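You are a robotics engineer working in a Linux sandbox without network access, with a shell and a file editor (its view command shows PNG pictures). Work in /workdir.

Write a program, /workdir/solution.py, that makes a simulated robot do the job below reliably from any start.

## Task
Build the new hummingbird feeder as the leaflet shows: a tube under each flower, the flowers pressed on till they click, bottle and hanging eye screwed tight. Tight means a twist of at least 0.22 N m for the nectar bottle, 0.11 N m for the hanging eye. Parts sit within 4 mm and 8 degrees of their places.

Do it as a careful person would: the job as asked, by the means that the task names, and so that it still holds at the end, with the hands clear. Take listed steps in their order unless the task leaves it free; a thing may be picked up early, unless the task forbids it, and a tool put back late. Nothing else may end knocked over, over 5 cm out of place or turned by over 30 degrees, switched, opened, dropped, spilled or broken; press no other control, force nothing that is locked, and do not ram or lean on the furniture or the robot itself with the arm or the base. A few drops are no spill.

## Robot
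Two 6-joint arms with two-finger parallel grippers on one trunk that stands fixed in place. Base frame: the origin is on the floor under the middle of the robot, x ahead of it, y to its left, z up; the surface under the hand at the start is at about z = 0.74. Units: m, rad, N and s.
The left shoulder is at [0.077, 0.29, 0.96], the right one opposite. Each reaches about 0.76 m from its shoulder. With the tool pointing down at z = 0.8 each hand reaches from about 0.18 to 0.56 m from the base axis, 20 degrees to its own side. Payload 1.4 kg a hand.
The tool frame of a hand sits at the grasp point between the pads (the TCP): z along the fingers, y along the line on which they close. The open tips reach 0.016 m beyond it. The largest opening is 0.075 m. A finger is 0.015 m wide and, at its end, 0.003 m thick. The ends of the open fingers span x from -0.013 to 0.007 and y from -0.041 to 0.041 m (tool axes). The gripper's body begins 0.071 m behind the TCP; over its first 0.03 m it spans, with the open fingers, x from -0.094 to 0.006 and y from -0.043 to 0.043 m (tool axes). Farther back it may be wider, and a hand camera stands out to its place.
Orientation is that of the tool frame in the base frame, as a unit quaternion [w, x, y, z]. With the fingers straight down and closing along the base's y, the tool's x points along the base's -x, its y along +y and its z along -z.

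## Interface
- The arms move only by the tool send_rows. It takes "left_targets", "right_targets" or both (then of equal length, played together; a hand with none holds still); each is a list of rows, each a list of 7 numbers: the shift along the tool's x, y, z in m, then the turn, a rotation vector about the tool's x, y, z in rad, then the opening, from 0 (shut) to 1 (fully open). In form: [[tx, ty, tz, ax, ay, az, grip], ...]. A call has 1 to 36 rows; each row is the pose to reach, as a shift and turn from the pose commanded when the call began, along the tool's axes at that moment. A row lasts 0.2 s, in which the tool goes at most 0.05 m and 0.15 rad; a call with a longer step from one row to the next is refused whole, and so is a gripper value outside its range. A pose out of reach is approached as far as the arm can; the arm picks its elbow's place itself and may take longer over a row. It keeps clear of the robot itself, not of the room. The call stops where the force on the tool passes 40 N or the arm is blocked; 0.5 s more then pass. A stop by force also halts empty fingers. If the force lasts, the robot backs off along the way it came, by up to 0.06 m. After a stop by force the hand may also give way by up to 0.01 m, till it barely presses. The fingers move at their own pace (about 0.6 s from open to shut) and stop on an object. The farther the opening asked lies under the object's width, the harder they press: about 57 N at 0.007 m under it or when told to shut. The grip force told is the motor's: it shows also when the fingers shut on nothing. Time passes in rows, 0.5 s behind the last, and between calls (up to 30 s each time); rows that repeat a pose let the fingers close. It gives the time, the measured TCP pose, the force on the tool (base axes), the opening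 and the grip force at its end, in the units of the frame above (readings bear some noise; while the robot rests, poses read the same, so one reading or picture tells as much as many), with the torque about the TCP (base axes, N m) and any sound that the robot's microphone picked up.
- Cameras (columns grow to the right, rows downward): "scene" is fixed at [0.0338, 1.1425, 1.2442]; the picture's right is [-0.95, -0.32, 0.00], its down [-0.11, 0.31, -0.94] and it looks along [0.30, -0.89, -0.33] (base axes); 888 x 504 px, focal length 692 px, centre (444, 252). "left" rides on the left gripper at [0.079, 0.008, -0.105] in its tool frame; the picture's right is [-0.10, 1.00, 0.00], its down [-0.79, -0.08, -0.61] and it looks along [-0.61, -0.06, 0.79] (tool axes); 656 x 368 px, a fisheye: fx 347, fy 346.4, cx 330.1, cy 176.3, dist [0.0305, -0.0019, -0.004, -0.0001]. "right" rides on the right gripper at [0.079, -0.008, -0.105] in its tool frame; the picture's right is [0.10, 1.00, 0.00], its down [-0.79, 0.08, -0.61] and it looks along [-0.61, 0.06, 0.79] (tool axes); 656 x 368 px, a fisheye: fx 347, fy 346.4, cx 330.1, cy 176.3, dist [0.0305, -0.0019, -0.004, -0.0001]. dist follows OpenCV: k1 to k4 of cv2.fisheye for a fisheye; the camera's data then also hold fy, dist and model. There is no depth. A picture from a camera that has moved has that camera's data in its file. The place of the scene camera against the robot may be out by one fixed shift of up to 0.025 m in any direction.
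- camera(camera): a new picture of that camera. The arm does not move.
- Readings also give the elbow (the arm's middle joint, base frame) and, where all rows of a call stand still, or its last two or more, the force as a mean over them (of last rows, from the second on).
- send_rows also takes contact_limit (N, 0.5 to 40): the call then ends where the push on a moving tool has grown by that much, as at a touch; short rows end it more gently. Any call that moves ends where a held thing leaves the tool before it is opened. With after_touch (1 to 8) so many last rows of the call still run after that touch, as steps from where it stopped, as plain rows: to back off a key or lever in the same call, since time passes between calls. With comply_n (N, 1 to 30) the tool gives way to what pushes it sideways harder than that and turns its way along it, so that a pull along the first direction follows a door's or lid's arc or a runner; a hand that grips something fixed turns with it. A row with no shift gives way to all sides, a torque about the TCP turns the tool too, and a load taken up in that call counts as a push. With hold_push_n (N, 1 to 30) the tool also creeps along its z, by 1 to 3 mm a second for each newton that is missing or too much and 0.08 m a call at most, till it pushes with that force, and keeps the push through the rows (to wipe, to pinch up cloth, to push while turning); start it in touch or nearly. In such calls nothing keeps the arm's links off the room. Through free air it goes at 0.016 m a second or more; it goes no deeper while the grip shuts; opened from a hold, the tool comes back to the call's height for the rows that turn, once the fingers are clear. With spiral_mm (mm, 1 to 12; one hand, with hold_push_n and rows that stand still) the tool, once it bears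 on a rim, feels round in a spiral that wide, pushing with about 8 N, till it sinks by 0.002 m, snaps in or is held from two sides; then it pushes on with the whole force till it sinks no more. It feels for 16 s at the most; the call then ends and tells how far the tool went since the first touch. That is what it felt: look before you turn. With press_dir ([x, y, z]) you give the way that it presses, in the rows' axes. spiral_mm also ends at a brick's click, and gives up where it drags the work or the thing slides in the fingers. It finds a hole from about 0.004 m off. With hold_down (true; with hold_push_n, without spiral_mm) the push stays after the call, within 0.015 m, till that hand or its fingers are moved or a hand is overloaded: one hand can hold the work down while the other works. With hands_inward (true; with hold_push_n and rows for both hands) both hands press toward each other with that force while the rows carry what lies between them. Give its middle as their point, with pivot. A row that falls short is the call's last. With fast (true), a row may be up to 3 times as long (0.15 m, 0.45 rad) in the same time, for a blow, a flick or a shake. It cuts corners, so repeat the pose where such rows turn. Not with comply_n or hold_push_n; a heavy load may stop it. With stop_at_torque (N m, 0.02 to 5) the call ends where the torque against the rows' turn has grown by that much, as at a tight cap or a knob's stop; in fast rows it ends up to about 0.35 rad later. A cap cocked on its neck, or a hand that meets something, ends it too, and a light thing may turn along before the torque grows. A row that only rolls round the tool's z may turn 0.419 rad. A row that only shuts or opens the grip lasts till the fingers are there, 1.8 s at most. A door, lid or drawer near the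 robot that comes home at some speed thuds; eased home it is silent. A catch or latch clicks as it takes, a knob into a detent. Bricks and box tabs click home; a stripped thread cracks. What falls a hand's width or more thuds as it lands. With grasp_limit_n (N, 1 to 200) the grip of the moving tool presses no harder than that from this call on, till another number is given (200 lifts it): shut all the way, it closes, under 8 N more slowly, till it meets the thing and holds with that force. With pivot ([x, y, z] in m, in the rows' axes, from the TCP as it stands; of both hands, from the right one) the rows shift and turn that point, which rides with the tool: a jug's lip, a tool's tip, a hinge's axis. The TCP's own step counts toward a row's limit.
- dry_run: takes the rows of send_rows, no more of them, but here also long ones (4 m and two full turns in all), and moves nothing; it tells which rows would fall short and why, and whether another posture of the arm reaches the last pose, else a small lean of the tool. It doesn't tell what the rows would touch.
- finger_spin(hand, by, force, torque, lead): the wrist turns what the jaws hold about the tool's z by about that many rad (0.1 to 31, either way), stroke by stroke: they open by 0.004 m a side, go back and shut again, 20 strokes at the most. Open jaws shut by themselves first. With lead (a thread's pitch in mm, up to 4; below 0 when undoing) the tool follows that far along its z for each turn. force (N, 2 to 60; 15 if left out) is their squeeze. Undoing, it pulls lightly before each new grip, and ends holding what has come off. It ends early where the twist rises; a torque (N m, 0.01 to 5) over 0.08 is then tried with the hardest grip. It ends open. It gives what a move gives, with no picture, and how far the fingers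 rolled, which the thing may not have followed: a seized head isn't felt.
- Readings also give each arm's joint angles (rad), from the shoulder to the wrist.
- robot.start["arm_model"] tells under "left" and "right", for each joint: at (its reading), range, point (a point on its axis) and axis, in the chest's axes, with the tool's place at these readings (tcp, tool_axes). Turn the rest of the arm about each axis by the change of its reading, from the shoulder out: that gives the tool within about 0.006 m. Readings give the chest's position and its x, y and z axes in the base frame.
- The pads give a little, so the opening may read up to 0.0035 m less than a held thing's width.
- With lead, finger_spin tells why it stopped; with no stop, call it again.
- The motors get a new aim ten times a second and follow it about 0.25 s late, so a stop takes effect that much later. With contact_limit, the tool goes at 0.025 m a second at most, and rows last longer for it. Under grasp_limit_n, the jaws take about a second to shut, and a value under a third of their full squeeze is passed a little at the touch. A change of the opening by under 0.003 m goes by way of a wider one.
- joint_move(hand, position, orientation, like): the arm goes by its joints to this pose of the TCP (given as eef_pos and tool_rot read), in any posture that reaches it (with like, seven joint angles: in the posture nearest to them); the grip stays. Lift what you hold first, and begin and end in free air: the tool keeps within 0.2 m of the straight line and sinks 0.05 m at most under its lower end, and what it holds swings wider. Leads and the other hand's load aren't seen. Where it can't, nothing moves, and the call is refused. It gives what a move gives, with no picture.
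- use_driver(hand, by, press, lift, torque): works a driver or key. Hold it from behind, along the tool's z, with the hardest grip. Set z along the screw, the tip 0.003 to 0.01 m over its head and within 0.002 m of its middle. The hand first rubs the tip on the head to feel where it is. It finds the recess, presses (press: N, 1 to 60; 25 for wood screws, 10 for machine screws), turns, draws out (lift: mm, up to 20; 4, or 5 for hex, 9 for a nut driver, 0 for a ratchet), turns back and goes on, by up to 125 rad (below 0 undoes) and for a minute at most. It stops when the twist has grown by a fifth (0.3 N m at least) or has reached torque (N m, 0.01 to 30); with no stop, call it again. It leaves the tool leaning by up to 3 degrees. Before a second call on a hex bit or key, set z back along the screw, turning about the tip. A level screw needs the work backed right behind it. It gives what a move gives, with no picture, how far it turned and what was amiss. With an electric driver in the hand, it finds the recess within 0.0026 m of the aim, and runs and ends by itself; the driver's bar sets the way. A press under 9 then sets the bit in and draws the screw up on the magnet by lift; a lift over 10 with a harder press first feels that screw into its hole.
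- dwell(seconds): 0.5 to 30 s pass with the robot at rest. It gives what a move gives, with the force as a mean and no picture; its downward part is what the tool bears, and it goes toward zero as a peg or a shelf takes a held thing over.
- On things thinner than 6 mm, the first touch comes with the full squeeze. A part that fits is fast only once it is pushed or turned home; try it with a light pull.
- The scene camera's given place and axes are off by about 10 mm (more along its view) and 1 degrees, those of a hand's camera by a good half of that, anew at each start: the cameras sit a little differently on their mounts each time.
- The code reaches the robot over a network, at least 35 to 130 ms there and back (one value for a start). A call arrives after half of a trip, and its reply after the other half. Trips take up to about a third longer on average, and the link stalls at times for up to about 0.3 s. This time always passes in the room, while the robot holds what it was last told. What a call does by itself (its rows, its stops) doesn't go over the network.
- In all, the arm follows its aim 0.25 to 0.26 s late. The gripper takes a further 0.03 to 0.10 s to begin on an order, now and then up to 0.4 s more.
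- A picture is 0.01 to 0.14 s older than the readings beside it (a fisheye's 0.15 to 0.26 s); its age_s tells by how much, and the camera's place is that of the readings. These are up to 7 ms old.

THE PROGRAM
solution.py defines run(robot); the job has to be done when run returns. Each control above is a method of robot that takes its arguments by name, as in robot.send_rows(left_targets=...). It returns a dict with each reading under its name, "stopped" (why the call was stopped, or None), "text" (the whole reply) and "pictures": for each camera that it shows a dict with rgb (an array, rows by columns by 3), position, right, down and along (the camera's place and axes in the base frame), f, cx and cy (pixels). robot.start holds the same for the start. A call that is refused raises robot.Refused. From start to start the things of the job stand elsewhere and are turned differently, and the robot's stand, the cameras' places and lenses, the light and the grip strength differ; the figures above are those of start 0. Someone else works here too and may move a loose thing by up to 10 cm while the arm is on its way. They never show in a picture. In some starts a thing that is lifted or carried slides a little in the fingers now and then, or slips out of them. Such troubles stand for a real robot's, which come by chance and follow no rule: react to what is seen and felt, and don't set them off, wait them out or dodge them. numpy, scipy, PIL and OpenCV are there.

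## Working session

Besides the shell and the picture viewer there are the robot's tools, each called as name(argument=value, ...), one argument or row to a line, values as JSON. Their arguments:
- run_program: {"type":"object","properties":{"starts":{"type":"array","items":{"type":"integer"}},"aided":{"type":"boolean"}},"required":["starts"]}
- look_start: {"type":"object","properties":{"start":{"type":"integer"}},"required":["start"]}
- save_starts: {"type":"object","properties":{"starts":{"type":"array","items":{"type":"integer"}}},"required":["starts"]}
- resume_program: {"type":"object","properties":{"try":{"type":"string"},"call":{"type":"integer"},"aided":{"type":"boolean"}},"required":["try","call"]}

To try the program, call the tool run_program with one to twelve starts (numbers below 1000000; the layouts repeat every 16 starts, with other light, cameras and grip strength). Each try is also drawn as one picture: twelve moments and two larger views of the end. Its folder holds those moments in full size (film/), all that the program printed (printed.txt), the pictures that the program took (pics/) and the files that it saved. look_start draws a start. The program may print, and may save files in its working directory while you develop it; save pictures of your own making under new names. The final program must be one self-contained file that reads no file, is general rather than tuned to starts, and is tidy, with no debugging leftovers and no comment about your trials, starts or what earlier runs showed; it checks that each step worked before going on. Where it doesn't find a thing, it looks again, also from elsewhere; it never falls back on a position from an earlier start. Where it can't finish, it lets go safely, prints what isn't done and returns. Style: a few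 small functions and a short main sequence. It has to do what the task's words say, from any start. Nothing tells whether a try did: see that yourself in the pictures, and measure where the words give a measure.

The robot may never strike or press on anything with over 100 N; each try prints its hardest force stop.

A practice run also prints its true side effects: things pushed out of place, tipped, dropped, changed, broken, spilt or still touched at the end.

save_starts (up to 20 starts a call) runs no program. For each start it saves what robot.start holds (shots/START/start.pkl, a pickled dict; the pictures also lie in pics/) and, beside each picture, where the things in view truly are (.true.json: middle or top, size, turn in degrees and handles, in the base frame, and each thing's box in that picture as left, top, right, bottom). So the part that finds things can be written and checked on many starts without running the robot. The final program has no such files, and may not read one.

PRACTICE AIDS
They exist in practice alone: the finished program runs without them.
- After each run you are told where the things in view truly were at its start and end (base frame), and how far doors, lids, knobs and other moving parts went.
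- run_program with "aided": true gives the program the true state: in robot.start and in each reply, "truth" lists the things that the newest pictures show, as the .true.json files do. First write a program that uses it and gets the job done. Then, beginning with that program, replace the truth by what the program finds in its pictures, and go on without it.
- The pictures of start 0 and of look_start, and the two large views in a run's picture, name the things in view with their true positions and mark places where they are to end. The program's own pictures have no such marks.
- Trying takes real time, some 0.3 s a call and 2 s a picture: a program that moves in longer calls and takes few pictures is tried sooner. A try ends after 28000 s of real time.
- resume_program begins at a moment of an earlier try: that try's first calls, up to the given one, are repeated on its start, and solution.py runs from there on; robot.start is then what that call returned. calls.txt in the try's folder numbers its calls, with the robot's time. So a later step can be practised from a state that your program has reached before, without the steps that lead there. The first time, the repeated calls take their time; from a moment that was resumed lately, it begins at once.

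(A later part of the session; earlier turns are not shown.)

```bash
cd /workdir && cat lib/p4_world.py
```

```text
# ---------------------------------------------------------------- what is where

# How many there are, the turn after which one looks the same (0: any), the tilts at which it can rest,
# and the patches by which it is spotted: colours, height on its axis and size in mm.
Kind = namedtuple('Kind', 'count period tilts patches')
KINDS = {
    'basin': Kind(1, 2 * pi / 5, (0,), [((WHITE,), 22, 150)]),
    'cover': Kind(1, 2 * pi / 5, (0,), [((RED,), 5, 115)]),
    'bottle': Kind(1, 0, (0, pi / 2, 1.2, 0.85), [((GLASS,), 60, 60), ((RED,), 99, 26), ((RED,), 6, 22)]),
    'moat': Kind(1, 0, (0, pi, 1.41), [((BLUE, NAVY), 13, 47)]),
    'ring': Kind(1, 0, (0,), [((BLACK,), 3, 26)]),
    'perch': Kind(5, pi, (0, 1.54), [((GREEN,), 33, 25)]),
    'rack': Kind(2, pi, (0,), [((WOOD, GREEN), 12, 110)]),
    'board': Kind(1, pi, (0,), [((WOOD,), 6, 95)]),
    'flower': Kind(5, 2 * pi / 5, (0, pi, 1.3, pi / 2), [((YELLOW,), 12, 26)]),
    'eye': Kind(1, pi, (0, 1.72), [((BRASS, YELLOW), 20, 20)]),
    'tube': Kind(5, 0, (0, 1.43, pi), [((WHITE,), 19, 16)]),
}
WOODEN = ('rack', 'board')
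# How well a new thing must fit, if not as usual: scratches look much like a tube, and the bottle is pale.
LEAST_MERIT = {'tube': 0.59, 'bottle': 0.52}
CELL, MAP_CORNER, MAP_CELLS = 0.005, np.array([0.1, -0.8]), (170, 320)
MAP_POINTS = np.dstack([np.indices(MAP_CELLS).transpose(1, 2, 0) * CELL + MAP_CORNER, np.full(MAP_CELLS, TABLE_Z)])

# Spreads of a pose: shifts in mm, then turns in mrad.
STANDING, FALLEN = (3, 3, 0.1, 3, 3, 50), (3, 3, 2, 90, 90, 70)
IN_HAND, SEATED = (2, 2, 2, 40, 60, 40), (1.5, 1.5, 2, 20, 20, 30)
OFFSETS, PLAY = np.array([12, 15, 22, 40, 30, 45]) * MM, np.array([4, 3, 3, 5, 6, 6]) * MM
# In the middle of its workspace the tool's position reads about right, whatever the joints' offsets.
Q_MIDDLE = np.array([0, 0.3, 1.8, 1.05, 0, 0])
MIDDLE = {side: forward(side, Q_MIDDLE)[:3, 3] for side in SHOULDER}


def adjoint(origin, R=np.eye(3)):
    """Takes a shift and a turn about the origin, in the axes R, to a twist about the base's origin."""
    return np.block([[R, skew(origin) @ R], [0 * R, R]])


def spread(sigmas, pivot=(0, 0, 0)):
    root = adjoint(pivot) * np.array(sigmas) * MM
    return root @ root.T


def twisted(T, twist):
    return pose(T[:3, 3] + twist[:3] + np.cross(twist[3:], T[:3, 3]), rot(twist[3:]) @ T[:3, :3])


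def tipped(kind, tilt, yaw):
    """The turn of a part that has tipped over toward a heading; a flower then lies on two petals and the eye flat."""
    return turn(z=yaw) @ turn(y=tilt) @ turn(z={'flower': pi / 5, 'eye': pi / 2}.get(kind, 0))


def resting(kind, R, xy, floor=TABLE_Z):
    """The pose of a part that is turned by R and rests with its middle over xy."""
    return at(*(xy - R[:2, :3] @ MESH[kind].middle), floor - apply(R, MESH[kind].corners)[:, 2].min()) @ R


class Body:
    """A rigid thing whose pose on its parent (the table, a hand or the basin) is estimated."""

    def __init__(self, world, kind, parent, T, sigmas, doubt=1.0):
        self.world, self.kind, self.mesh = world, kind, MESH.get(kind)
        self.cells = world.enrol(self, 6)
        self.seen, self.missed, self.fast = False, False, False
        self.quality, self.merit, self.credit = 0.0, 0.0, 0
        self.put(parent, T, sigmas, doubt)

    def put(self, parent, T, sigmas, doubt=1.0, pivot=None):
        """Set the pose anew; sigmas tell how far a nudge may move it, doubt how much of that it is off now."""
        self.parent, self.T = parent, T.copy()
        middle = T[:3, :3] @ self.mesh.middle if self.mesh else np.zeros(3)
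        self.nudge = spread(sigmas, middle if pivot is None else pivot - T[:3, 3])
        if self.kind in KINDS and not KINDS[self.kind].period:
            spin = np.r_[0, 0, 0, T[:3, 2]]
            across = np.eye(6) - np.outer(spin, spin)
            self.nudge = across @ self.nudge @ across
            x, y, z = T[1, :3] * np.copysign(1, T[1, 1]) if parent else np.cross([0, 0, 1], T[:3, 2]) @ T[:3, :3]
            self.T = T @ turn(z=np.arctan2(-x, y + abs(z)))
        self.world.P[self.cells] = self.world.P[:, self.cells] = 0
        self.loosen(doubt)

    def loosen(self, share):
        self.world.P[np.ix_(self.cells, self.cells)] += self.nudge * share ** 2

    def pose(self):
        return self.parent.pose() @ self.T if self.parent else self.T.copy()

    def middle(self):
        return apply(self.pose(), [self.mesh.middle])[0]

    def dots(self):
        return apply(self.pose(), self.mesh.dots)

    def motion(self):
        """The body's twist for each error in the estimate."""
        A = self.parent.motion() if self.parent else np.zeros((6, len(self.world.P)))
        A[:, self.cells] = adjoint(self.pose()[:3, 3], self.pose()[:3, :3] @ self.T[:3, :3].T)
        return A

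    def correct(self, change):
        self.T = pose(self.T[:3, 3] + change[:3], rot(change[3:]) @ self.T[:3, :3])


class Hand:
    """Where a tool truly is: the joint readings plus their estimated offsets and play."""

    def __init__(self, world, side, q, offsets, mount):
        self.world, self.side, self.q = world, side, q
        self.cells, self.error = world.enrol(self, 15), np.r_[offsets, np.zeros(9)]
        world.P[self.cells, self.cells] = np.r_[OFFSETS, PLAY, [0.003] * 3] ** 2
        self.camera = Body(world, 'camera', self, mount, (6, 4, 6, 8, 8, 8))
        self.parts = [Body(world, kind, self, np.eye(4), np.zeros(6)) for kind in ('finger', 'thumb', 'palm')]
        self.setbacks = []
        self.moved(q, FULL_OPENING)

    def read(self, reply):
        self.moved(read_joints(reply, self.side), reply[self.side + '_width'])

    def moved(self, q, width):
        travel, play, P = abs(q - self.q), self.cells[6:12], self.world.P
        kept = np.exp(-travel * [12, 1, 1, 6, 12, 12] - 0.3 * travel.sum() - 0.01)
        P[play] *= kept[:, None]
        P[:, play] *= kept
        P[play, play] += (1 - kept ** 2) * PLAY ** 2
        self.q, self.width = q, width
        self.correct(np.r_[np.zeros(6), self.error[6:12] * (kept - 1), np.zeros(3)])
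        for finger, sign in zip(self.parts, (1, -1)):
            finger.put(self, at(y=sign * self.width / 2), (0.3, 1.5, 0.3, 10, 2, 2), 0.3)

    def pose(self):
        return self.T

    def true_pose(self, q):
        return at(*self.shift) @ forward(self.side, q + self.error[:6] + self.error[6:12])

    def joints_for(self, T):
        return inverse(self.side, at(*-self.shift) @ T) - self.error[:6] - self.error[6:12]

    def motion(self):
        J, A = jacobian(self.side, self.q + self.error[:6], -self.shift), np.zeros((6, len(self.world.P)))
        A[:, self.cells] = np.c_[J, J, np.eye(6, 3)]
        A[:3, self.cells[:6]] -= jacobian(self.side, Q_MIDDLE + self.error[:6], MIDDLE[self.side] - self.shift)[:3]
        return A

    def correct(self, change):
        self.error += change
        self.shift = self.error[12:] + MIDDLE[self.side] - forward(self.side, Q_MIDDLE + self.error[:6])[:3, 3]
        self.T = self.true_pose(self.q)


class World:
    """One Kalman filter over both arms' errors and every thing's pose, fed by outlines in the pictures."""

    def __init__(self, start):
        self.reset([(side, read_joints(start, side), np.zeros(6), MOUNT[side]) for side in SHOULDER])

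    def start_over(self):
        """Forget everything, but begin from what has been learnt of the arms."""
        self.reset([(side, hand.q, hand.error[:6], hand.camera.T) for side, hand in self.hands.items()])

    def reset(self, hands):
        self.P, self.members, self.bare = np.zeros((280, 280)), [], np.zeros(MAP_CELLS, np.uint8)
        self.leeway, self.vanished = 0.0, []
        self.hands = {hand[0]: Hand(self, *hand) for hand in hands}

    def enrol(self, member, size):
        cells = np.setdiff1d(np.arange(len(self.P)), [cell for other in self.members for cell in other.cells])[:size]
        self.members.append(member)
        return cells

    def forget(self, body):
        self.members = [member for member in self.members if member is not body]

    def things(self, *kinds):
        return [body for body in self.members if isinstance(body, Body) and body.kind in (kinds or KINDS)]

    def observe(self, hand, picture, search=()):
        """Correct the estimate by a picture; also look in it for missing things of the kinds in search."""
        self.track(picture, hand, hand.parts[:2])
        for body in self.things():
            body.seen = body.missed = False
        self.track(picture, hand, [body for body in self.in_view(hand) if body.kind in KINDS])
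        for body in self.things():
            if not body.parent and not self.vacant(body.kind, body.T, body):
                self.forget(body)
        if search:
            for body in self.things(*search):
                self.reconsider(picture, hand, body)
            for kind in search:
                self.discover(picture, hand, kind)
            self.map_table(picture, hand)

    def in_view(self, hand):
        view, shown = inv(hand.camera.pose()), []
        for body in self.things():
            if in_frame(project(apply(view @ body.pose(), body.mesh.corners))).any():
                shown.append(body)
        return shown + hand.parts

    def scene(self, hand, bodies):
        view = inv(hand.camera.pose())
        return [(body.mesh, view @ body.pose()) for body in bodies]

    def scene_without(self, hand, bodies):
        """All that may hide the bodies from the hand's camera or show behind them."""
        others = [body for body in self.in_view(hand) if body not in bodies]
        return self.scene(hand, others) + [(MESH['plate'], inv(hand.camera.pose()))]

    def track(self, picture, hand, bodies):
        if not bodies:
            return
        found = zip(bodies, contours(self.scene(hand, bodies), self.scene_without(hand, bodies)))
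        for body, contour in sorted(found, key=lambda pair: -len(pair[1].points) * pair[0].mesh.radius):
            if len(contour.points) >= 12:
                self.follow(picture, hand, body, contour)

    def follow(self, picture, hand, body, contour):
        """Fit one body; if it clearly lies farther off than the estimate allows, it has been nudged."""
        A = body.motion() - hand.camera.motion()
        expected, own = A @ self.P @ A.T, A[:, body.cells]
        match = picture.match(contour, body.pose(), hand.camera.pose(), expected + own @ body.nudge @ own.T)
        body.quality = (match.edges + match.coloured_edges) / 2
        if body in self.riders(hand):  # In the fingers' shadow, colours mislead.
            still = picture.match(contour, body.pose(), hand.camera.pose(), expected)
            note('  nudged', body.kind, match.edges, still.edges) if match.edges > still.edges + 0.09 else 0
            match = match if match.edges > still.edges + 0.09 else still
            body.quality = match.edges
        nudged = np.linalg.solve(np.eye(6) + match.weight @ expected, match.weight @ match.twist) @ match.twist > 25
        body.seen = body.quality > (0.58 if nudged else 0.43 if body.credit else 0.52)
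        body.missed = not body.seen and len(contour.points) >= 30
        if body.seen:
            body.loosen(1.0 if nudged else 0.04)
            if not body.credit and not body.parent:
                free = body.cells[[0, 1, 2, 5]]
                self.P[free, free] += [0.1, 0.1, 1e-4 * (body.kind in ('bottle', 'eye')), 0.1 * (body.nudge[5, 5] > 1e-4)]
            body.credit = min(body.credit + (len(contour.points) >= 20), 2) or 1
            body.merit = max(body.merit, match.coloured_edges * telling(contour))
            self.absorb(A, match.weight, match.pull)
        elif body.kind in KINDS:
            points = apply(inv(hand.camera.pose()) @ body.pose(), contour.points)
            gone = picture.belief(project(points) - 2 * contour.normals, contour.outside, contour.inside).mean() > 0.3
            distance = norm(points, axis=1).min()
            if distance > 0.08 and (body.credit < 2 or (gone and distance < 0.33 + 2 * body.mesh.radius)):
                body.credit = max(body.credit - 1, 0)
            if not body.credit and not body.parent and not body.fast:
                self.forget(body)
                if body.merit > 0.7:
                    self.vanished.append(body)

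    def absorb(self, A, weight, pull):
        PA = self.P @ A.T
        gain = PA @ inv(np.eye(len(A)) + weight @ A @ PA)
        self.P -= gain @ weight @ PA.T
        self.P = (self.P + self.P.T) / 2
        for member in self.members:
            member.correct(gain[member.cells] @ pull)

    def touch(self, body, host, gap):
        """Correct the estimate by a contact that was felt where it had a gap under the body's foot."""
        A = inv(adjoint(body.pose()[:3, 3]))[2:3] @ (body.motion() - host.motion())
        weight = np.array([[0.0006 ** -2]])
        self.absorb(A, weight, -gap * weight[0])

    def riders(self, parent):
        return [body for body in self.things() if body.parent is parent]

    def unexplained(self, hand, kind):
        """The pixels in which no known thing shows, other than those on which a part of the kind may lie."""
        view, mask = inv(hand.camera.pose()), np.ones(SIZE[::-1], np.uint8)
        pieces = [(apply(body.pose(), rings.reshape(-1, 3) * MM), int(body.kind == 'cover' and body.fast and kind != 'bottle'))
                  for body in self.in_view(hand) if (body.kind in WOODEN) == (kind in WOODEN) for _, rings in PIECES[body.kind]]
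        for corners, ground in sorted(pieces, key=lambda piece: piece[0][:, 2].max()):
            hull = cv2.convexHull(project(apply(view, corners)).round().astype(np.int32))
            cv2.polylines(cv2.fillConvexPoly(mask, hull, ground), [hull], True, ground, 3)
        return mask

    def blobs(self, picture, hand, kind):
        """Viewing rays to the kind's patches that no known thing explains, each with the patch's height."""
        camera, unexplained = hand.camera.pose(), self.unexplained(hand, kind)
        for colours, height, size in KINDS[kind].patches:
            tried = []
            for odds in (0.3, 3):
                mask = cv2.morphologyEx(picture.mask(colours, odds) & unexplained, cv2.MORPH_OPEN, np.ones((2, 2)))
                _, _, stats, centres = cv2.connectedComponentsWithStats(cv2.morphologyEx(mask, cv2.MORPH_CLOSE, np.ones((3, 3))))
                for area, ray in zip(stats[1:, 4], pixel_rays(centres[1:]) @ camera[:3, :3].T):
                    distance = (TABLE_Z + min(height, 50) * MM - camera[2, 3]) / min(ray[2], -1e-3)
                    x, y, _ = camera[:3, 3] + ray * distance
                    fits = 0.55 < np.sqrt(area) * distance / FOCAL[0] / (size * MM) < 1.6
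                    if fits and area > 50 and 0.13 < x < 0.85 and abs(y) < 0.75 and all(norm(ray - r) > 0.01 for r in tried):
                        tried.append(ray)
                        yield ray, height * MM

    def floor_under(self, kind, tilt, xy):
        """The height on which a loose part would rest there; a tube that is upright on the feeder is not loose."""
        if kind == 'perch' and tilt < 0.1:
            return TABLE_Z + 0.004
        feeder = [] if kind == 'tube' and np.sin(tilt) < 0.1 else self.things('cover') + self.things('basin')
        for other in feeder + self.things(*WOODEN) if MESH[kind].radius < 0.04 else ():
            top, (x, y, _) = other.mesh.corners.max(0), apply(inv(other.pose()), [[*xy, TABLE_Z]])[0]
            if other.kind in WOODEN and abs(x) < top[0] and abs(y) < top[1]:
                return TABLE_Z + top[2]
            if other.kind not in WOODEN and np.hypot(x, y) < 0.075:
                return other.pose()[2, 3] + 0.004
        return TABLE_Z

    def rest_on_ray(self, kind, R, eye, ray, height, high):
        """The pose, turned by R, that has the point at this height of its axis on the ray and rests on what is under it.

        Where it could be both on the feeder and behind it, high tells which.
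        """
        floor, T = TABLE_Z + 0.032 * high, resting(kind, R, 0, 0)
        point = apply(T, [[0, 0, height]])[0]
        for _ in range(2):
            xy = (eye + ray * (floor + point[2] - eye[2]) / ray[2] - point)[:2]
            floor = self.floor_under(kind, lean(T), xy)
        return at(*xy, floor) @ T

    def guesses(self, picture, camera, kind, tilt, ray, height):
        period = KINDS[kind].period if tilt in (0, pi) else 2 * pi
        yaws = np.arange(0, period - 0.01, pi / 10) if period else [0]
        poses = np.unique([self.rest_on_ray(kind, tipped(kind, tilt, yaw), camera[:3, 3], ray, height, high)
                           for yaw, high in product(yaws, {False, any(body.fast for body in self.things('cover'))})], axis=0)
        likeness = picture.likeness(MESH[kind], inv(camera) @ poses)
        return [poses[k] for k in np.argsort(-likeness)[:4] if likeness[k] > 0.3]

    def best_fit(self, picture, hand, mesh, poses, sigmas, gone=()):
        """Fit rough guesses to the picture, keep refining the best, and give its quality and pose."""
        ground = [body for body in self.things('board', 'cover') if norm(body.middle() - poses[0][:3, 3]) < body.mesh.radius]
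        camera, others = hand.camera.pose(), self.scene(hand, ground * bool(mesh.radius < 0.04))
        A = inv(adjoint(poses[0][:3, 3])) @ hand.camera.motion()
        sigmas = np.hypot(sigmas, np.sqrt(np.diag(A @ self.P @ A.T)) / MM)
        for scale, keep in ((1.0, 3), (0.5, 1), (0.25, 1)):
            fits = []
            for T in poses:
                contour, = contours([(mesh, inv(camera) @ T)], others)
                if telling(contour):
                    middle = apply(T, [mesh.middle])[0]
                    doubt = spread([3 + 200 * mesh.radius] * 2 + [1, *sigmas[3:5], 200], middle)
                    doubt[:3, :3] += np.outer(*[unit(middle - camera[:3, 3]) * sigmas[2] * MM] * 2)
                    match = picture.match(contour, T, camera, doubt * scale ** 2)
                    fits.append((match.coloured_edges, twisted(T, match.twist)))
            fits = sorted(fits, key=lambda fit: -fit[0])[:keep]
            if not fits or fits[0][0] < 0.25:
                return 0, None
            poses, others = [T for _, T in fits], self.scene_without(hand, gone)
        return fits[0]

    def discover(self, picture, hand, kind):
        """Admit things of a kind that are missing, or that show better than one which has never shown well."""
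        def wanted():
            return sum(body.merit > 0.75 or body.fast or bool(body.parent) for body in self.things(kind)) < KINDS[kind].count

        for ray, height in self.blobs(picture, hand, kind) if wanted() else ():
            T, tilt = self.identify(picture, hand, kind, ray, height, LEAST_MERIT.get(kind, 0.55)) if wanted() else (None, 0)
            if T is not None:
                self.admit(picture, hand, kind, T, tilt)
            if len(self.things(kind)) > KINDS[kind].count:
                self.forget(min(self.things(kind), key=lambda body: body.merit + body.fast + bool(body.parent)))

    def identify(self, picture, hand, kind, ray, height, least, gone=()):
        """The best resting pose of a kind on a ray and its tilt, if it fits that well; from afar, standing is given more credit."""
        best, camera = (least, None, 0), hand.camera.pose()
        for tilt in KINDS[kind].tilts:
            poses = self.guesses(picture, camera, kind, tilt, ray, height) if best[0] < 0.85 else []
            if poses:
                quality, T = self.best_fit(picture, hand, MESH[kind], poses, FALLEN if tilt % pi else STANDING, gone)
                handicap = max(0.08, 0.008 * norm((poses[0] - camera)[:3, 3]) / MESH[kind].radius) * bool(tilt)
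                best = max(best, (quality - handicap, T, tilt), key=lambda fit: fit[0])
        return best[1:]

    def reconsider(self, picture, hand, body):
        """From some sides a fallen part looks like a standing one: replace it if it fits better the other way."""
        if body.seen and not body.parent and len(KINDS[body.kind].tilts) > 1 and body.quality < 0.7 + 0.2 * (lean(body.T) > 0.5):
            ray = body.middle() - hand.camera.pose()[:3, 3]
            T, tilt = self.identify(picture, hand, body.kind, ray, body.mesh.middle[2], body.quality, [body])
            if T is not None and abs(tilt - lean(body.T)) > 0.5:
                body.credit = 0
                self.forget(body)
                self.admit(picture, hand, body.kind, T, tilt)

    def relocate(self, picture, hand, basin):
        """Look for a basin that may have been moved or turned, with all that it carries, around where it was."""
        parts, view = [basin] + self.riders(basin), inv(hand.camera.pose())
        layout = [(body.kind, inv(basin.T) @ body.pose()) for body in parts]

        def likeliest(T, steps, yaws, layout, bonus=0):
            poses = np.array([at(x, y) @ T @ turn(z=yaw) for x, y, yaw in product(steps, steps, yaws)])
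            return poses[np.argmax(sum(picture.likeness(MESH[kind], view @ poses @ own) for kind, own in layout) + bonus)]

        T = likeliest(basin.T, np.linspace(-0.12, 0.12, 25), [0], [part for part in layout if part[0] == 'cover'] or layout)
        T = likeliest(T, np.linspace(-0.016, 0.016, 9), np.linspace(-0.6, 0.6, 13), layout)
        whole = Mesh([(colours, apply(own, rings * MM) / MM) for kind, own in layout for colours, rings in PIECES[kind]])
        quality, T = self.best_fit(picture, hand, whole, [T @ turn(z=yaw) for yaw in (0, -0.4, 0.4)], STANDING, parts)
        if quality > 0.4:
            T = at(*T[:2, 3], TABLE_Z) @ turn(z=heading(basin.T) + wrap(heading(T) - heading(basin.T), 2 * pi / 5))
            basin.put(None, T, STANDING)
            basin.credit = 0
            self.track(picture, hand, [basin])
            basin.T = likeliest(basin.T, [0], np.arange(5) * 2 * pi / 5, layout, 0.25 * np.eye(5)[0])
            self.track(picture, hand, parts)
        note('  relocated', quality, basin.T[:2, 3], '%.0f' % np.degrees(heading(basin.T)))

    def refit(self, picture, hand, body):
        """Look for a held part that has slid or swung in the fingers, and tell by what angle it has."""
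        poses = [at(z=-slide) @ hand.T @ at(*PADS) @ turn(y=angle) @ at(*-PADS) @ body.T
                 for slide, angle in product(np.arange(7) * 0.004, np.linspace(-1.2, 1.2, 9))]
        quality, T = self.best_fit(picture, hand, body.mesh, poses, FALLEN, [body])
        before = body.T
        if quality > max(0.45, body.quality + 0.25):
            body.put(hand, inv(hand.T) @ T, IN_HAND, 1.0, PADS)
            self.track(picture, hand, [body])
            note('  REFIT', body.kind, quality, lean(inv(before) @ body.T))
        return lean(inv(before) @ body.T)

    def probe(self, picture, hand, kind, parent, T):
        """Admit a missing part if the picture clearly shows one at this pose."""
        if self.lacks(kind) and self.vacant(kind, T):
            body = Body(self, kind, parent, inv(parent.pose()) @ T, SEATED)
            self.track(picture, hand, [body])
            if body.quality < 0.7:
                self.forget(body)

    def vacant(self, kind, T, claimant=None):
        """Whether no other thing of the kind, which has shown as well as the claimant, is known to be there."""
        rivals = [body for body in self.things(kind) if not claimant or (body is not claimant and body.merit >= claimant.merit)]
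        return all(norm(body.middle() - apply(T, [body.mesh.middle])) > 0.011 for body in rivals)

    def lacks(self, kind):
        return len(self.things(kind)) < KINDS[kind].count

    def admit(self, picture, hand, kind, T, tilt):
        middle, eye = apply(T, [MESH[kind].middle])[0], hand.camera.pose()[:3, 3]
        R = pose(R=T[:3, :3]) if tilt % pi else turn(z=heading(T @ turn(y=-tilt))) @ turn(y=tilt)
        high = apply(T, MESH[kind].corners)[:, 2].min() > TABLE_Z + 0.025
        T = self.rest_on_ray(kind, R, eye, middle - eye, MESH[kind].middle[2], high)
        if self.vacant(kind, T):
            self.track(picture, hand, [Body(self, kind, None, T, FALLEN if tilt % pi else STANDING)])

    def map_table(self, picture, hand):
        """Mark the places where the bare table shows."""
        pixels = project(apply(inv(hand.camera.pose()), MAP_POINTS)).astype('f')
        table = cv2.erode(picture.mask([TABLE], 1), np.ones((3, 3)))
        self.bare |= cv2.morphologyEx(cv2.remap(table, pixels, None, cv2.INTER_NEAREST), cv2.MORPH_OPEN, np.ones((3, 3)))
```

```bash
cd /workdir && cat lib/p6_arm.py
```

```text
# ---------------------------------------------------------------- moving an arm

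STIFFNESS = np.array([80, 80, 80, 40, 10, 10])
SAG = np.array([0, -5, -3.3, -1, 0, 0]) * MM
# Limits of the grip (N); a part that is held by its edge would shoot out of a firm one.
FIRM, GENTLE = 200, 6
# Dying swings of the wrist, in units of its joints' friction.
SHAKE = np.linspace([0, 0, 0, 2.3, 2.8, 2.8], [0, 0, 0, 0.9, 0.9, 0.9], 9) * (-1) ** np.arange(9)[:, None]


def friction(q):
    """How far each joint trails its command."""
    return np.array([8, 16 + 17 * abs(np.sin(q[1])), 15.4, 16, 14.3, 14.7]) * MM


class Arm:
    """Moves one hand to true poses, leading each joint by as much as its friction holds it back."""

    def __init__(self, robot, world, side):
        self.robot, self.world, self.side = robot, world, side
        self.command, self.opening = self.hand.q, FULL_OPENING
        self.sag, self.clicks = SAG.copy(), 0

    @property
    def hand(self):
        return self.world.hands[self.side]

    @property
    def load(self):
        return next(iter(self.world.riders(self.hand)), None)

    def rows_to(self, commands):
        """Take up to a call's worth of joint commands off the list; steps that are too long for a row are split."""
        path = [self.command]
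        while commands and len(path) <= 36 and abs(path[-1] - path[0])[[0, 4, 5]].sum() < 2.7:
            step, change = inv(forward(self.side, path[-1])) @ forward(self.side, commands[0]), commands[0] - path[-1]
            rows = int(max(norm(step[:3, 3]) / 0.045, norm(rotvec(step)) / 0.14, abs(change).max() / 0.2)) + 1
            path.append(commands.pop(0) if rows == 1 else path[-1] + change / rows)
        return path[1:]

    def send(self, commands, opening=None, **options):
        """Play joint commands as rows; a new opening applies from half way on."""
        commands = list(np.clip(commands, Q_LOW + [0, 0, 0.3, 0.01, 0.01, 0.01], Q_HIGH - 0.01))
        openings = [self.opening] * (len(commands) // 2)
        self.opening = self.opening if opening is None else min(opening, FULL_OPENING)
        while commands:
            path = self.rows_to(commands)
            steps = [inv(forward(self.side, self.command)) @ forward(self.side, q) for q in path]
            rows = [np.r_[T[:3, 3], rotvec(T), (openings.pop() if openings else self.opening) / FULL_OPENING].tolist() for T in steps]
            try:
                reply = self.robot.send_rows(**{self.side + '_targets': rows}, **options)
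            except self.robot.Refused as refusal:
                raise Mishap(refusal) from refusal
            self.hand.read(reply)
            self.command = self.hand.q if reply['stopped'] else path[-1]
            heard = str(reply.get('heard'))
            self.clicks += heard.count('snap') - heard.count('pop')
            if reply['stopped'] or 'out of reach' in reply['text']:
                self.rest()
            if reply['stopped'] and 'torque' not in reply['stopped']:
                raise Mishap(reply['stopped'])
            if reply['stopped']:
                break
        return reply

    def rest(self):
        """Command outright the pose that the hand is in; rows count from the command, so errors in it would add up."""
        q = np.clip(self.hand.q + self.sag, Q_LOW + 0.01, Q_HIGH - 0.01)
        T = forward(self.side, q)
        orientation = np.roll(Rotation.from_matrix(T[:3, :3]).as_quat(), 1)
        with suppress(self.robot.Refused):
            self.hand.read(self.robot.joint_move(hand=self.side, position=T[:3, 3].tolist(), orientation=orientation.tolist()))
            self.command = q

    def follow(self, path, hold=2, relax=True, push=0.0, twist=0.0, **options):
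        """Go along joint angles, while the load bears down with a push (N) and clockwise with a twist (N m)."""
        if path is None or np.isnan(path).any():
            raise Mishap('there is no way to that pose')
        path = np.vstack([self.hand.q, path])
        lead, commands = np.zeros(6), []
        for before, q in zip(path, path[1:]):
            lead = np.clip(lead + (q - before) / 0.0015, -1, 1)
            commands.append(q + self.sag + lead * friction(q) + self.effort(q, push, twist) * (not relax))
        end = path[-1] + self.sag + self.effort(path[-1], push, twist)
        reply = self.send(commands + [end + lead * friction(end)] * hold + [end] * relax, **options)
        heavy = self.load and self.load.kind == 'basin'
        if not push and norm((self.hand.true_pose(path[-1]) - self.hand.T)[:3, 3]) > (0.055 if heavy else 0.022):
            self.rest()
            raise Mishap('something holds the hand up')
        return reply

    def effort(self, q, push, twist):
        """How far the command must lie beyond the joints for such a push and twist."""
        q = q + self.hand.error[:6]
        foot = forward(self.side, q) @ (self.load.T if self.load else at(z=0.016))
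        return -np.array([0, 0, push, 0, 0, twist]) @ jacobian(self.side, q, foot[:3, 3]) / STIFFNESS

    def move(self, T, step=0.01, **options):
        return self.follow(straight(self.hand, self.hand.T, T, step), **options)

    def rise(self, height):
        q = raised(self.hand, self.hand.T, self.hand.T[2, 3] + height)
        if slack(q) > 0:
            self.move(self.hand.true_pose(q), 0.005)

    def travel(self, T, opening=None):
        route = plan_route(self.world, self.hand, T, max(opening or 0, self.hand.width), self.load)
        self.hand.setbacks += [T] * (route is None)
        self.follow(route, opening=opening)
        self.rest()

    def turn(self, axis, angle, **options):
        angles = np.linspace(0, angle, int(angle / 0.1) + 2)[1:]
        return self.follow(self.hand.joints_for(turned_about(axis, self.hand.T, angles)), relax=False, **options)

    def swing(self, T):
        """Turn the wrist to a pose nearby, while the fingertips keep to the straight way."""
        ends = self.hand.q, self.hand.joints_for(T)
        steps = int(abs(ends[1] - ends[0]).max() / 0.12) + 2
        poses = np.array([self.hand.true_pose(q) for q in np.linspace(*ends, steps)])
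        poses[:, :3, 3] = np.linspace(self.hand.T[:3, 3], T[:3, 3], steps)
        self.follow([stretched(self.hand, T) for T in poses[1:]])

    def error(self, T, point):
        """The shift of a point of the tool, and the turn, that would bring the hand to T."""
        return (apply(T, [point]) - apply(self.hand.T, [point]))[0], rotvec(T @ inv(self.hand.T))

    def settle(self, T, point, across, height):
        """Bring a point of the tool to where it is at T: by the whole arm, then by the wrist alone."""
        for attempt in range(4):
            shift, spin = self.error(T, point)
            if abs(shift[2]) < height * (1 + attempt / 4) and norm(shift[:2]) < 0.004 and norm(spin[:2]) < 0.035:
                break
            self.move(T)
            change = 0.25 * np.clip(self.command - self.sag - self.hand.q, -0.01, 0.01) * [0, 1, 1, 1, 0, 0]
            self.sag = np.clip(self.sag + change, SAG - 0.009, SAG + 0.009)
        for attempt in range(2):
            shift, spin = self.error(T, point)
            if norm(shift[:2]) > across * (1 + attempt / 2) or abs(spin[2]) > 0.015 + 10 * across:
                self.shake(T, point, 0.6 * across / height)

    def shake(self, T, point, level=0.0):
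        """Shake the wrist free of its friction, so that a point of the tool comes to rest over where it is at T, or level with it too."""
        q, (shift, spin) = self.hand.q, self.error(T, point)
        J = jacobian(self.side, q + self.hand.error[:6], apply(self.hand.T, [point])[0] - self.hand.shift)
        weights = np.array([1, 1, level, 0, 0, 0.1])
        change = np.clip(np.linalg.pinv(J[:, 3:] * weights[:, None]) @ (np.r_[shift, spin] * weights), -0.05, 0.05)
        middle = np.r_[self.command[:3], (q + self.sag)[3:] + change - 0.002]
        self.send([*(middle + SHAKE * friction(q)), middle])

    def grip(self, opening, force=FIRM):
        self.opening = min(opening, FULL_OPENING)
        self.send([self.command] * 2, grasp_limit_n=force)

    def look(self, search=()):
        """Take a picture and learn from it; a stretched arm needs a moment to come to rest."""
        if self.hand.q[2] < STEADY_ELBOW:
            self.hand.read(self.robot.dwell(seconds=1))
        picture = Picture(self.robot.camera(camera=self.side)['pictures'][self.side]['rgb'])
        self.world.observe(self.hand, picture, search)
        return picture
```

```bash
cd /workdir && cat lib/p1_base.py && cat build.py && cat lib/dbg.py && cat rep.sh fa.sh fk.sh rp.py t97.py
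```

```text
"""Builds the hummingbird feeder with two arms, guided by the hand cameras."""
from collections import namedtuple
from contextlib import suppress
from functools import reduce
from itertools import product

import cv2
import numpy as np
from numpy import pi
from numpy.linalg import inv, norm
from scipy.spatial.transform import Rotation

cv2.setNumThreads(1)


class Mishap(Exception):
    """A step did not work out."""


class Hopeless(Exception):
    """A step cannot be done at all."""


# ---------------------------------------------------------------- geometry

TABLE_Z = 0.74
FULL_OPENING = 0.075
PADS = np.array([0, 0, 0.009])
MM = 0.001


def rot(vector):
    return cv2.Rodrigues(np.array(vector, float))[0]


def rotvec(R):
    return Rotation.from_matrix(R[..., :3, :3]).as_rotvec()


def pose(position=(0, 0, 0), R=np.eye(3)):
    T = np.eye(4)
    T[:3, :3], T[:3, 3] = R, position
    return T


def at(x=0.0, y=0.0, z=0.0):
    return pose((x, y, z))


def turn(x=0.0, y=0.0, z=0.0):
    return pose(R=rot((x, y, z)))


def apply(T, points):
    """Points (n, 3) through one pose or a stack of poses."""
    return np.asarray(points) @ np.swapaxes(T[..., :3, :3], -1, -2) + T[..., None, :3, 3]


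def unit(v):
    return v / np.maximum(norm(v, axis=-1, keepdims=True), 1e-12)


def skew(v):
    return np.cross(np.eye(3), np.asarray(v)[..., None, :])


def wrap(angle, period=2 * pi):
    return (angle + period / 2) % period - period / 2


def heading(T):
    """The turn of a pose about the vertical."""
    return np.arctan2(T[1, 0] - T[0, 1], T[0, 0] + T[1, 1])


def upright(T):
    return at(*T[:3, 3]) @ turn(z=heading(T))


def lean(T):
    return np.arccos(np.clip(T[2, 2], -1, 1))


# ---------------------------------------------------------------- kinematics

SHOULDER = {'left': np.array([0.06, 0.3, 0.96]), 'right': np.array([0.06, -0.3, 0.96])}
AXES = np.array([[0, 0, 1], [0, 1, 0], [0, 1, 0], [0, 1, 0], [0, 0, -1], [1, 0, 0]], float)
LINKS = np.array([[0.02, 0, 0], [0, 0, 0.264], [0.245, 0, 0.06], [0.074, 0, 0], [0, 0, 0], [0.1663, 0, -0.044]])
Q_LOW = np.array([-2.58, -1.536, 0.035, -1.536, -1.536, -2.059])
Q_HIGH = np.array([2.58, 2.059, 3.054, 1.536, 1.536, 2.059])
FLANGE = rot((0, pi / 2, 0))
DOWN = turn(y=pi)


def chain(side, q):
    """The tool's pose, and a point and the direction of each joint's axis."""
    p, R, points, axes = SHOULDER[side], np.eye(3), [], []
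    for axis, angle, link in zip(AXES, q - np.array([0, 0, pi / 2, 0, 0, 0]), LINKS):
        points.append(p)
        axes.append(R @ axis)
        R = R @ rot(axis * angle)
        p = p + R @ link
    return pose(p, R @ FLANGE), np.array(points), np.array(axes)


def forward(side, q):
    return chain(side, q)[0]


def jacobian(side, q, point):
    """Shift of a point that rides with the tool, and the tool's turn, for each joint."""
    _, points, axes = chain(side, q)
    return np.vstack([np.cross(axes, point - points).T, axes.T])


def inverse(side, T):
    """Joint angles for one tool pose or a stack; NaN where it is too far."""
    R = T[..., :3, :3] @ FLANGE.T
    x, y, z = np.moveaxis(T[..., :3, 3] - R @ LINKS[5] - SHOULDER[side], -1, 0)
    swing = np.arctan2(y, x)
    c, s = np.cos(swing)[..., None], np.sin(swing)[..., None]
    ahead, aside = c * R[..., 0, :] + s * R[..., 1, :], c * R[..., 1, :] - s * R[..., 0, :]
    pitch = np.arctan2(-R[..., 2, 0], ahead[..., 0])
    r = np.hypot(x, y) - LINKS[0, 0] - LINKS[3, 0] * np.cos(pitch)
    z = z + LINKS[3, 0] * np.sin(pitch)
    upper, fore = norm(LINKS[1:3], axis=1)
    bend = (r * r + z * z - upper ** 2 - fore ** 2) / (2 * upper * fore)
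    bend = np.arccos(np.where(abs(bend) <= 1, bend, np.nan))
    shoulder = np.arctan2(r, z) - np.arctan2(fore * np.sin(bend), upper + fore * np.cos(bend))
    elbow = bend + np.arctan2(LINKS[2, 2], LINKS[2, 0])
    return np.stack([swing, shoulder, elbow, pitch - shoulder - elbow + pi / 2,
                     -np.arcsin(np.clip(aside[..., 0], -1, 1)), np.arctan2(-aside[..., 2], aside[..., 1])], -1)


def slack(q):
    """How far the joints are from their nearest limit."""
    return np.nan_to_num(np.minimum(q - Q_LOW, Q_HIGH - q).min(-1), nan=-1.0)


def read_joints(reply, side):
    """The joint readings, sharpened by the less noisy reading of the tool's pose."""
    q = np.array(reply[side + '_joint angles'], float)[[0, 1, 3, 4, 5, 6]] - [0, 0, 0, 0, pi / 2, 0]
    if side == 'left':
        q[[0, 4, 5]] *= -1
    T = forward(side, q)
    R = Rotation.from_quat(np.roll(reply[side + '_tool_rot'], -1)).as_matrix()
    error = np.r_[reply[side + '_eef_pos'] - T[:3, 3], rotvec(R @ T[:3, :3].T)]
    weight = np.repeat([7.0, 0.6], 3)
    J = jacobian(side, q, T[:3, 3]) * weight[:, None]
    return q + np.linalg.solve(J.T @ J + np.eye(6), J.T @ (error * weight))
# build.py [dev [extra.py]]
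import sys,re,textwrap,glob
parts=[open(f).read().rstrip('\n') for f in sorted(glob.glob('lib/p*.py'))]
s='\n\n\n'.join(parts).replace('#PALETTE\n',open('lib/palette.txt').read().rstrip('\n')+'\n')+'\n'
if len(sys.argv)>1:
    s+='\nimport pickle,sys,time,os,glob\n'+open('lib/dbg.py').read().split('def restore')[0]+(open(sys.argv[2]).read() if len(sys.argv)>2 else '')+'\nrun=guarded(run)\n'
else:
    s=re.sub(r'^ *(note|checkpoint)\(.*\n','',s,flags=re.M).replace(' as mishap:',':')
open('solution.py','w').write(s);compile(s,'solution.py','exec');print(len(s.splitlines()),'lines')
def overlay(world,hand,rgb,sc=1.5):
    im=cv2.resize(np.asarray(rgb,np.uint8)[:,:,::-1],None,fx=sc,fy=sc,interpolation=cv2.INTER_CUBIC)
    B=world.in_view(hand);S=world.scene(hand,B)
    for b,(m,T),c in zip(B,S,contours(S)):
        uv=project(apply(T,c.points))
        for u in uv: cv2.circle(im,tuple((((u+.5)*sc-.5)*4).round().astype(int)),3,(0,255,0) if b.seen else (255,0,255),-1,cv2.LINE_AA,2)
        if len(uv) and b.kind in KINDS: cv2.putText(im,b.kind[:2]+'%d'%(getattr(b,'q',0)*100),tuple((uv.max(0)*sc).astype(int)),0,0.4,(0,0,0),1,cv2.LINE_AA)
    return im
_follow=World.follow
def follow(self,picture,hand,body,contour):
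    _follow(self,picture,hand,body,contour);body.q=body.quality
World.follow=follow
def describe(b):
    T=b.pose();return '%s(%.0f %.0f %.0f l%.0f h%.0f c%d m%.0f)'%(b.kind,*b.middle()*1000,np.degrees(lean(T)),np.degrees(heading(T)),b.credit,b.merit*100)
class G: cap=2000;t=0;calls=0;log=None;n=0;rec=None;world=None;last=None
def fmt(a):
    if isinstance(a,(float,np.floating)): return '%.1f'%(a*1000)
    if isinstance(a,np.ndarray): return '['+' '.join('%.1f'%(x*1000) for x in a.ravel())+']'
    return str(a)
def note(*a):
    if G.log is None: G.log=open('log.txt','w')
    print('%d t%.0f'%(G.calls,G.t),*map(fmt,a),file=G.log,flush=True)
class Spy:
    def __init__(s,robot): s.r=robot;s.start=robot.start;s.Refused=robot.Refused;s.known=set(robot.start)|{'stopped','text','pictures','truth'}
    def __getattr__(s,name):
        def call(**k):
            if G.calls>G.cap: raise RuntimeError('call cap')
            G.calls+=1;o=getattr(s.r,name)(**k);G.t=o.get('t',G.t)
            if 't' in o: G.last=o
            if 'truth' in o: G.truth=o['truth']
            x={a:b for a,b in o.items() if a not in s.known and 'mean' not in a and 'allow' not in a and a not in ('taken','stops so far') and 'stopped' not in a}
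            if x or o.get('stopped'): note('  reply',name,(o.get('stopped') or '')[:90],str(x)[:200])
            return o
        return call
if 'Builder' in globals():
    _look=Arm.look
    def look(self,*a,**k):
        rgb=_look(self,*a,**k);h=self.hand
        if G.rec is None: G.rec=open('rec.pkl','wb')
        pickle.dump(dict(call=G.calls,side=self.side,q=h.q,err=h.error.copy(),hand=h.T,w=h.width,cam=h.camera.pose(),truth=getattr(G,'truth',None),B=[(b.kind,b.pose(),b.seen,id(b)) for b in self.world.in_view(h)],Q=[getattr(b,'q',0) for b in self.world.in_view(h)]),G.rec);G.rec.flush()
        return rgb
    Arm.look=look
    _send=Arm.send
    def send(self,*a,**k):
        o=_send(self,*a,**k);s=self.side
        with open('moves.pkl','ab') as f: pickle.dump((G.calls,s,self.command,self.hand.q,np.r_[o[s+'_wrist_force'],o[s+'_ft_torque']],self.sag.copy(),sys._getframe(1).f_code.co_name,np.array(a[0])),f)
        return o
    Arm.send=send
    _pick=Builder.pick
    def pick(self,plan):
        body=plan.body;note('PICK',describe(body),plan.side,'tilt %.0f w%.0f o%.0f cost %.1f'%(np.degrees(plan.grasp.tilt),plan.grasp.width*1000,plan.opening*1000,plan.cost),'' if plan.goals.depth else 'TO TABLE')
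        _pick(self,plan);arm=self.busy
        note('  held w',arm.hand.width,body.T[:3,3],'q%.2f'%body.quality)
    Builder.pick=pick
    def posture(h,T):
        q=h.joints_for(T);return '%s tilt %.0f r%.0f q3 %.2f q5 %.1f q6 %.1f'%(h.side,np.degrees(np.arctan2(-T[2,0],-T[2,2])),1000*norm((T[:3,3]-SHOULDER[h.side])[:2]),q[2],q[4],q[5])
    _fit=Builder.fit
    def fit(self,arm,seat): note('FIT',seat_pose(seat)[:2,3],posture(arm.hand,seat_pose(seat)@inv(arm.load.T)));_fit(self,arm,seat)
    Builder.fit=fit
    _sd=Builder.set_down
    def set_down(self,arm,T): b=arm.load;note('SET',T[:2,3],'lean %.0f'%np.degrees(lean(T)),posture(arm.hand,T@inv(b.T)));_sd(self,arm,T);note('  lies',describe(b))
    Builder.set_down=set_down
def checkpoint(b,kind):
    if kind=='survey': note('SURVEY',{k:len(b.world.things(k)) for k in KINDS if b.world.lacks(k)},*[describe(x) for x in b.world.things() if x.merit<.75 or lean(x.pose())>.2 or x.kind=='basin'])
    save(b,kind)
def build(b,kinds):
    b.basin.fast=True
    for kind in kinds:
        try: b.complete(kind);b.secure_flowers()
        except Hopeless as e:
            note('HOPELESS',kind,e);b.stand_clear()
    b.stand_clear();note('END missing',{k:int(b.missing(k)) for k in PLACES if b.missing(k)})
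def guarded(f):
    def run(robot):
        try: f(Spy(robot))
        except Exception:
            import traceback;note('CRASH',traceback.format_exc())
        note('cpu %.0f'%time.process_time())
    return run
def save(b,name):
    r=b.robot
    for o in (b,*b.arms.values()): o.robot=None
    import types;m=sys.modules.setdefault('dev',types.ModuleType('dev'))
    for c in (Builder,Arm,World,Hand,Body,Mesh,Plan,Grasp,Goals): c.__module__='dev';setattr(m,c.__name__,c)
    M={x:x.mesh for x in b.world.members if isinstance(x,Body)}
    for x in M: x.mesh=None
    pickle.dump(b,open(f'state_{G.calls:04d}_{name}.pkl','wb'))
    for x in M: x.mesh=M[x]
    for o in (b,*b.arms.values()): o.robot=r
def restore(f,robot=None):
    import types;m=sys.modules.setdefault('dev',types.ModuleType('dev'))
    for c in (Builder,Arm,World,Hand,Body,Mesh,Plan,Grasp,Goals): setattr(m,c.__name__,c)
    f=sorted(glob.glob('/workdir/runs/'+f))[-1];b=pickle.load(open(f,'rb'));G.calls=int(os.path.basename(f)[6:10])
    for x in b.world.members:
        if isinstance(x,Body): x.mesh=MESH.get(x.kind);x.missed=False
        else: x.setbacks=getattr(x,'setbacks',[])
    b.world.vanished=getattr(b.world,'vanished',[])
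    for x in b.world.members+b.world.vanished: x.merit=getattr(x,'merit',.9)
    if not hasattr(b,'busy'):
        b.busy,b.plan,b.deliveries=b.arms['right'],None,0
        for a in b.arms.values(): a.sag=SAG.copy()
    for o in (b,*b.arms.values()): o.robot=robot;o.last_place=getattr(o,'last_place',WORKPLACE)
    if 'earlier_clicks' not in vars(b):
        b.earlier_clicks=b.arms['left'].clicks=0;b.arms['right'].clicks=len(b.fitted('flower'))
    return b
for d in runs/$1_start*; do echo == ${d##*start}; grep -E "MISHAP|ACCOUNT|REVIEW|REFIT|CRASH|HOPE|END|DROP|Error|SURVEY|cpu|heard.*(crack|thud|pop)" $d/log.txt | cut -c1-130 | awk 'NR<=14'; done; python tab.py $1 cover tube flower perch ring bottle moat eye | grep -v '^  [0-9]* $'
# all 16 layouts offline, only notable steps
f(){ for a in "$@"; do RUN=${a%:*} sh fk.sh ${a#*:}; done; }
f 035:80 037:81 037:98 037:99 037:116 037:85 037:86 037:87 037:115 > /tmp/a.txt &
f 035:88 035:89 035:90 037:107 035:92 037:93 037:94 037:95 035:83 035:91 > /tmp/b.txt; wait
cat /tmp/a.txt /tmp/b.txt | sed -E 's/^[0-9]+ t[0-9]+ //; s/ h-?[0-9]+ c[0-9] m[0-9]+//; s/ w[0-9]+ o[0-9]+//; s/ q5.*//; s/right/R/; s/left/L/; s/tilt /t/; s/TO TABLE//; s/PICK //; s/\.[0-9]([] ])/\1/g' | awk '/^(FIT|SET)/{printf " > %s",$0;next} /^END missing \{\}/{next} {printf "\n%s",$0}'
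# compact offline plan listing
for s in "$@"; do echo "== $s"; python fake.py "${RUN:-018}_start$s/state*survey*" 2>&1 | awk '/PICK/{k=$3;sub(/\(.*/,"",k);c=$0;sub(/.*cost /,"",c); if(c+0>1.6||/TABLE/||(k=="perch"&&/w8/)){print;p=1}else p=0;next} /FIT/{if(p)print;next} {print}' | cut -c1-120; done
# replay: rp.py DIR:call ...  (from last state before call, through call+8)
from view import *
load(globals());exec(open('lib/dbg.py').read());G.log=sys.stdout
np.set_printoptions(precision=1,suppress=True,linewidth=150)
for a in sys.argv[1:]:
    d,c=a.split(':');c=int(c);R=records('runs/'+d)
    s=max(x for x in (int(os.path.basename(f)[6:10]) for f in glob.glob(f'runs/{d}/state*')) if x<c)
    b=restore(d+'/state_%04d*'%s);w=b.world;L=b.holder and b.holder.load;out=[]
    if not L: print(a,'no load');continue
    T0=L.T
    for r in R:
        if s<r['call']<=c+6 and r['w']<b.plan.grasp.width+.003:
            G.calls=r['call'];h=w.hands[r['side']];h.moved(r['q'],r['w']);P=Picture(cv2.imread(r['file'])[:,:,::-1]);w.observe(h,P)
            if L.quality<.65: out.append('(R q%.2f)'%L.quality);w.refit(P,h,L)
            out.append('%d: %.1f q%.2f'%(r['call'],(L.T-T0)[0,3]*1000,L.quality))
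    print(a,L.kind,' '.join(out))
from view import *
load(globals());exec(open('lib/dbg.py').read());G.log=sys.stdout
d='039_start97';R=records('runs/'+d)
b=restore(d+'/state_0518*');w=b.world;L=b.holder.load;h=b.holder.hand
r=[r for r in R if r['call']==516][0];h.moved(r['q'],r['w'])
T=min([T for k,T,_,_ in r['B'] if k=='perch'],key=lambda T:norm(apply(T,[[0,0,.037]])[0]-r['hand'][:3,3]));L.T=inv(r['hand'])@T
P=Picture(cv2.imread(r['file'])[:,:,::-1])
for a in np.linspace(-1.2,1.2,9):
    q,T=w.best_fit(P,h,L.mesh,[at(z=-s)@h.T@at(*PADS)@turn(y=a)@at(*-PADS)@L.T for s in np.arange(7)*.004],FALLEN,[L])
    if q: print('%.1f %.2f %.2f'%(a,q,lean(inv(L.pose())@T)),((inv(h.T)@T-L.T)[:3,3]*1000).round(1))
```

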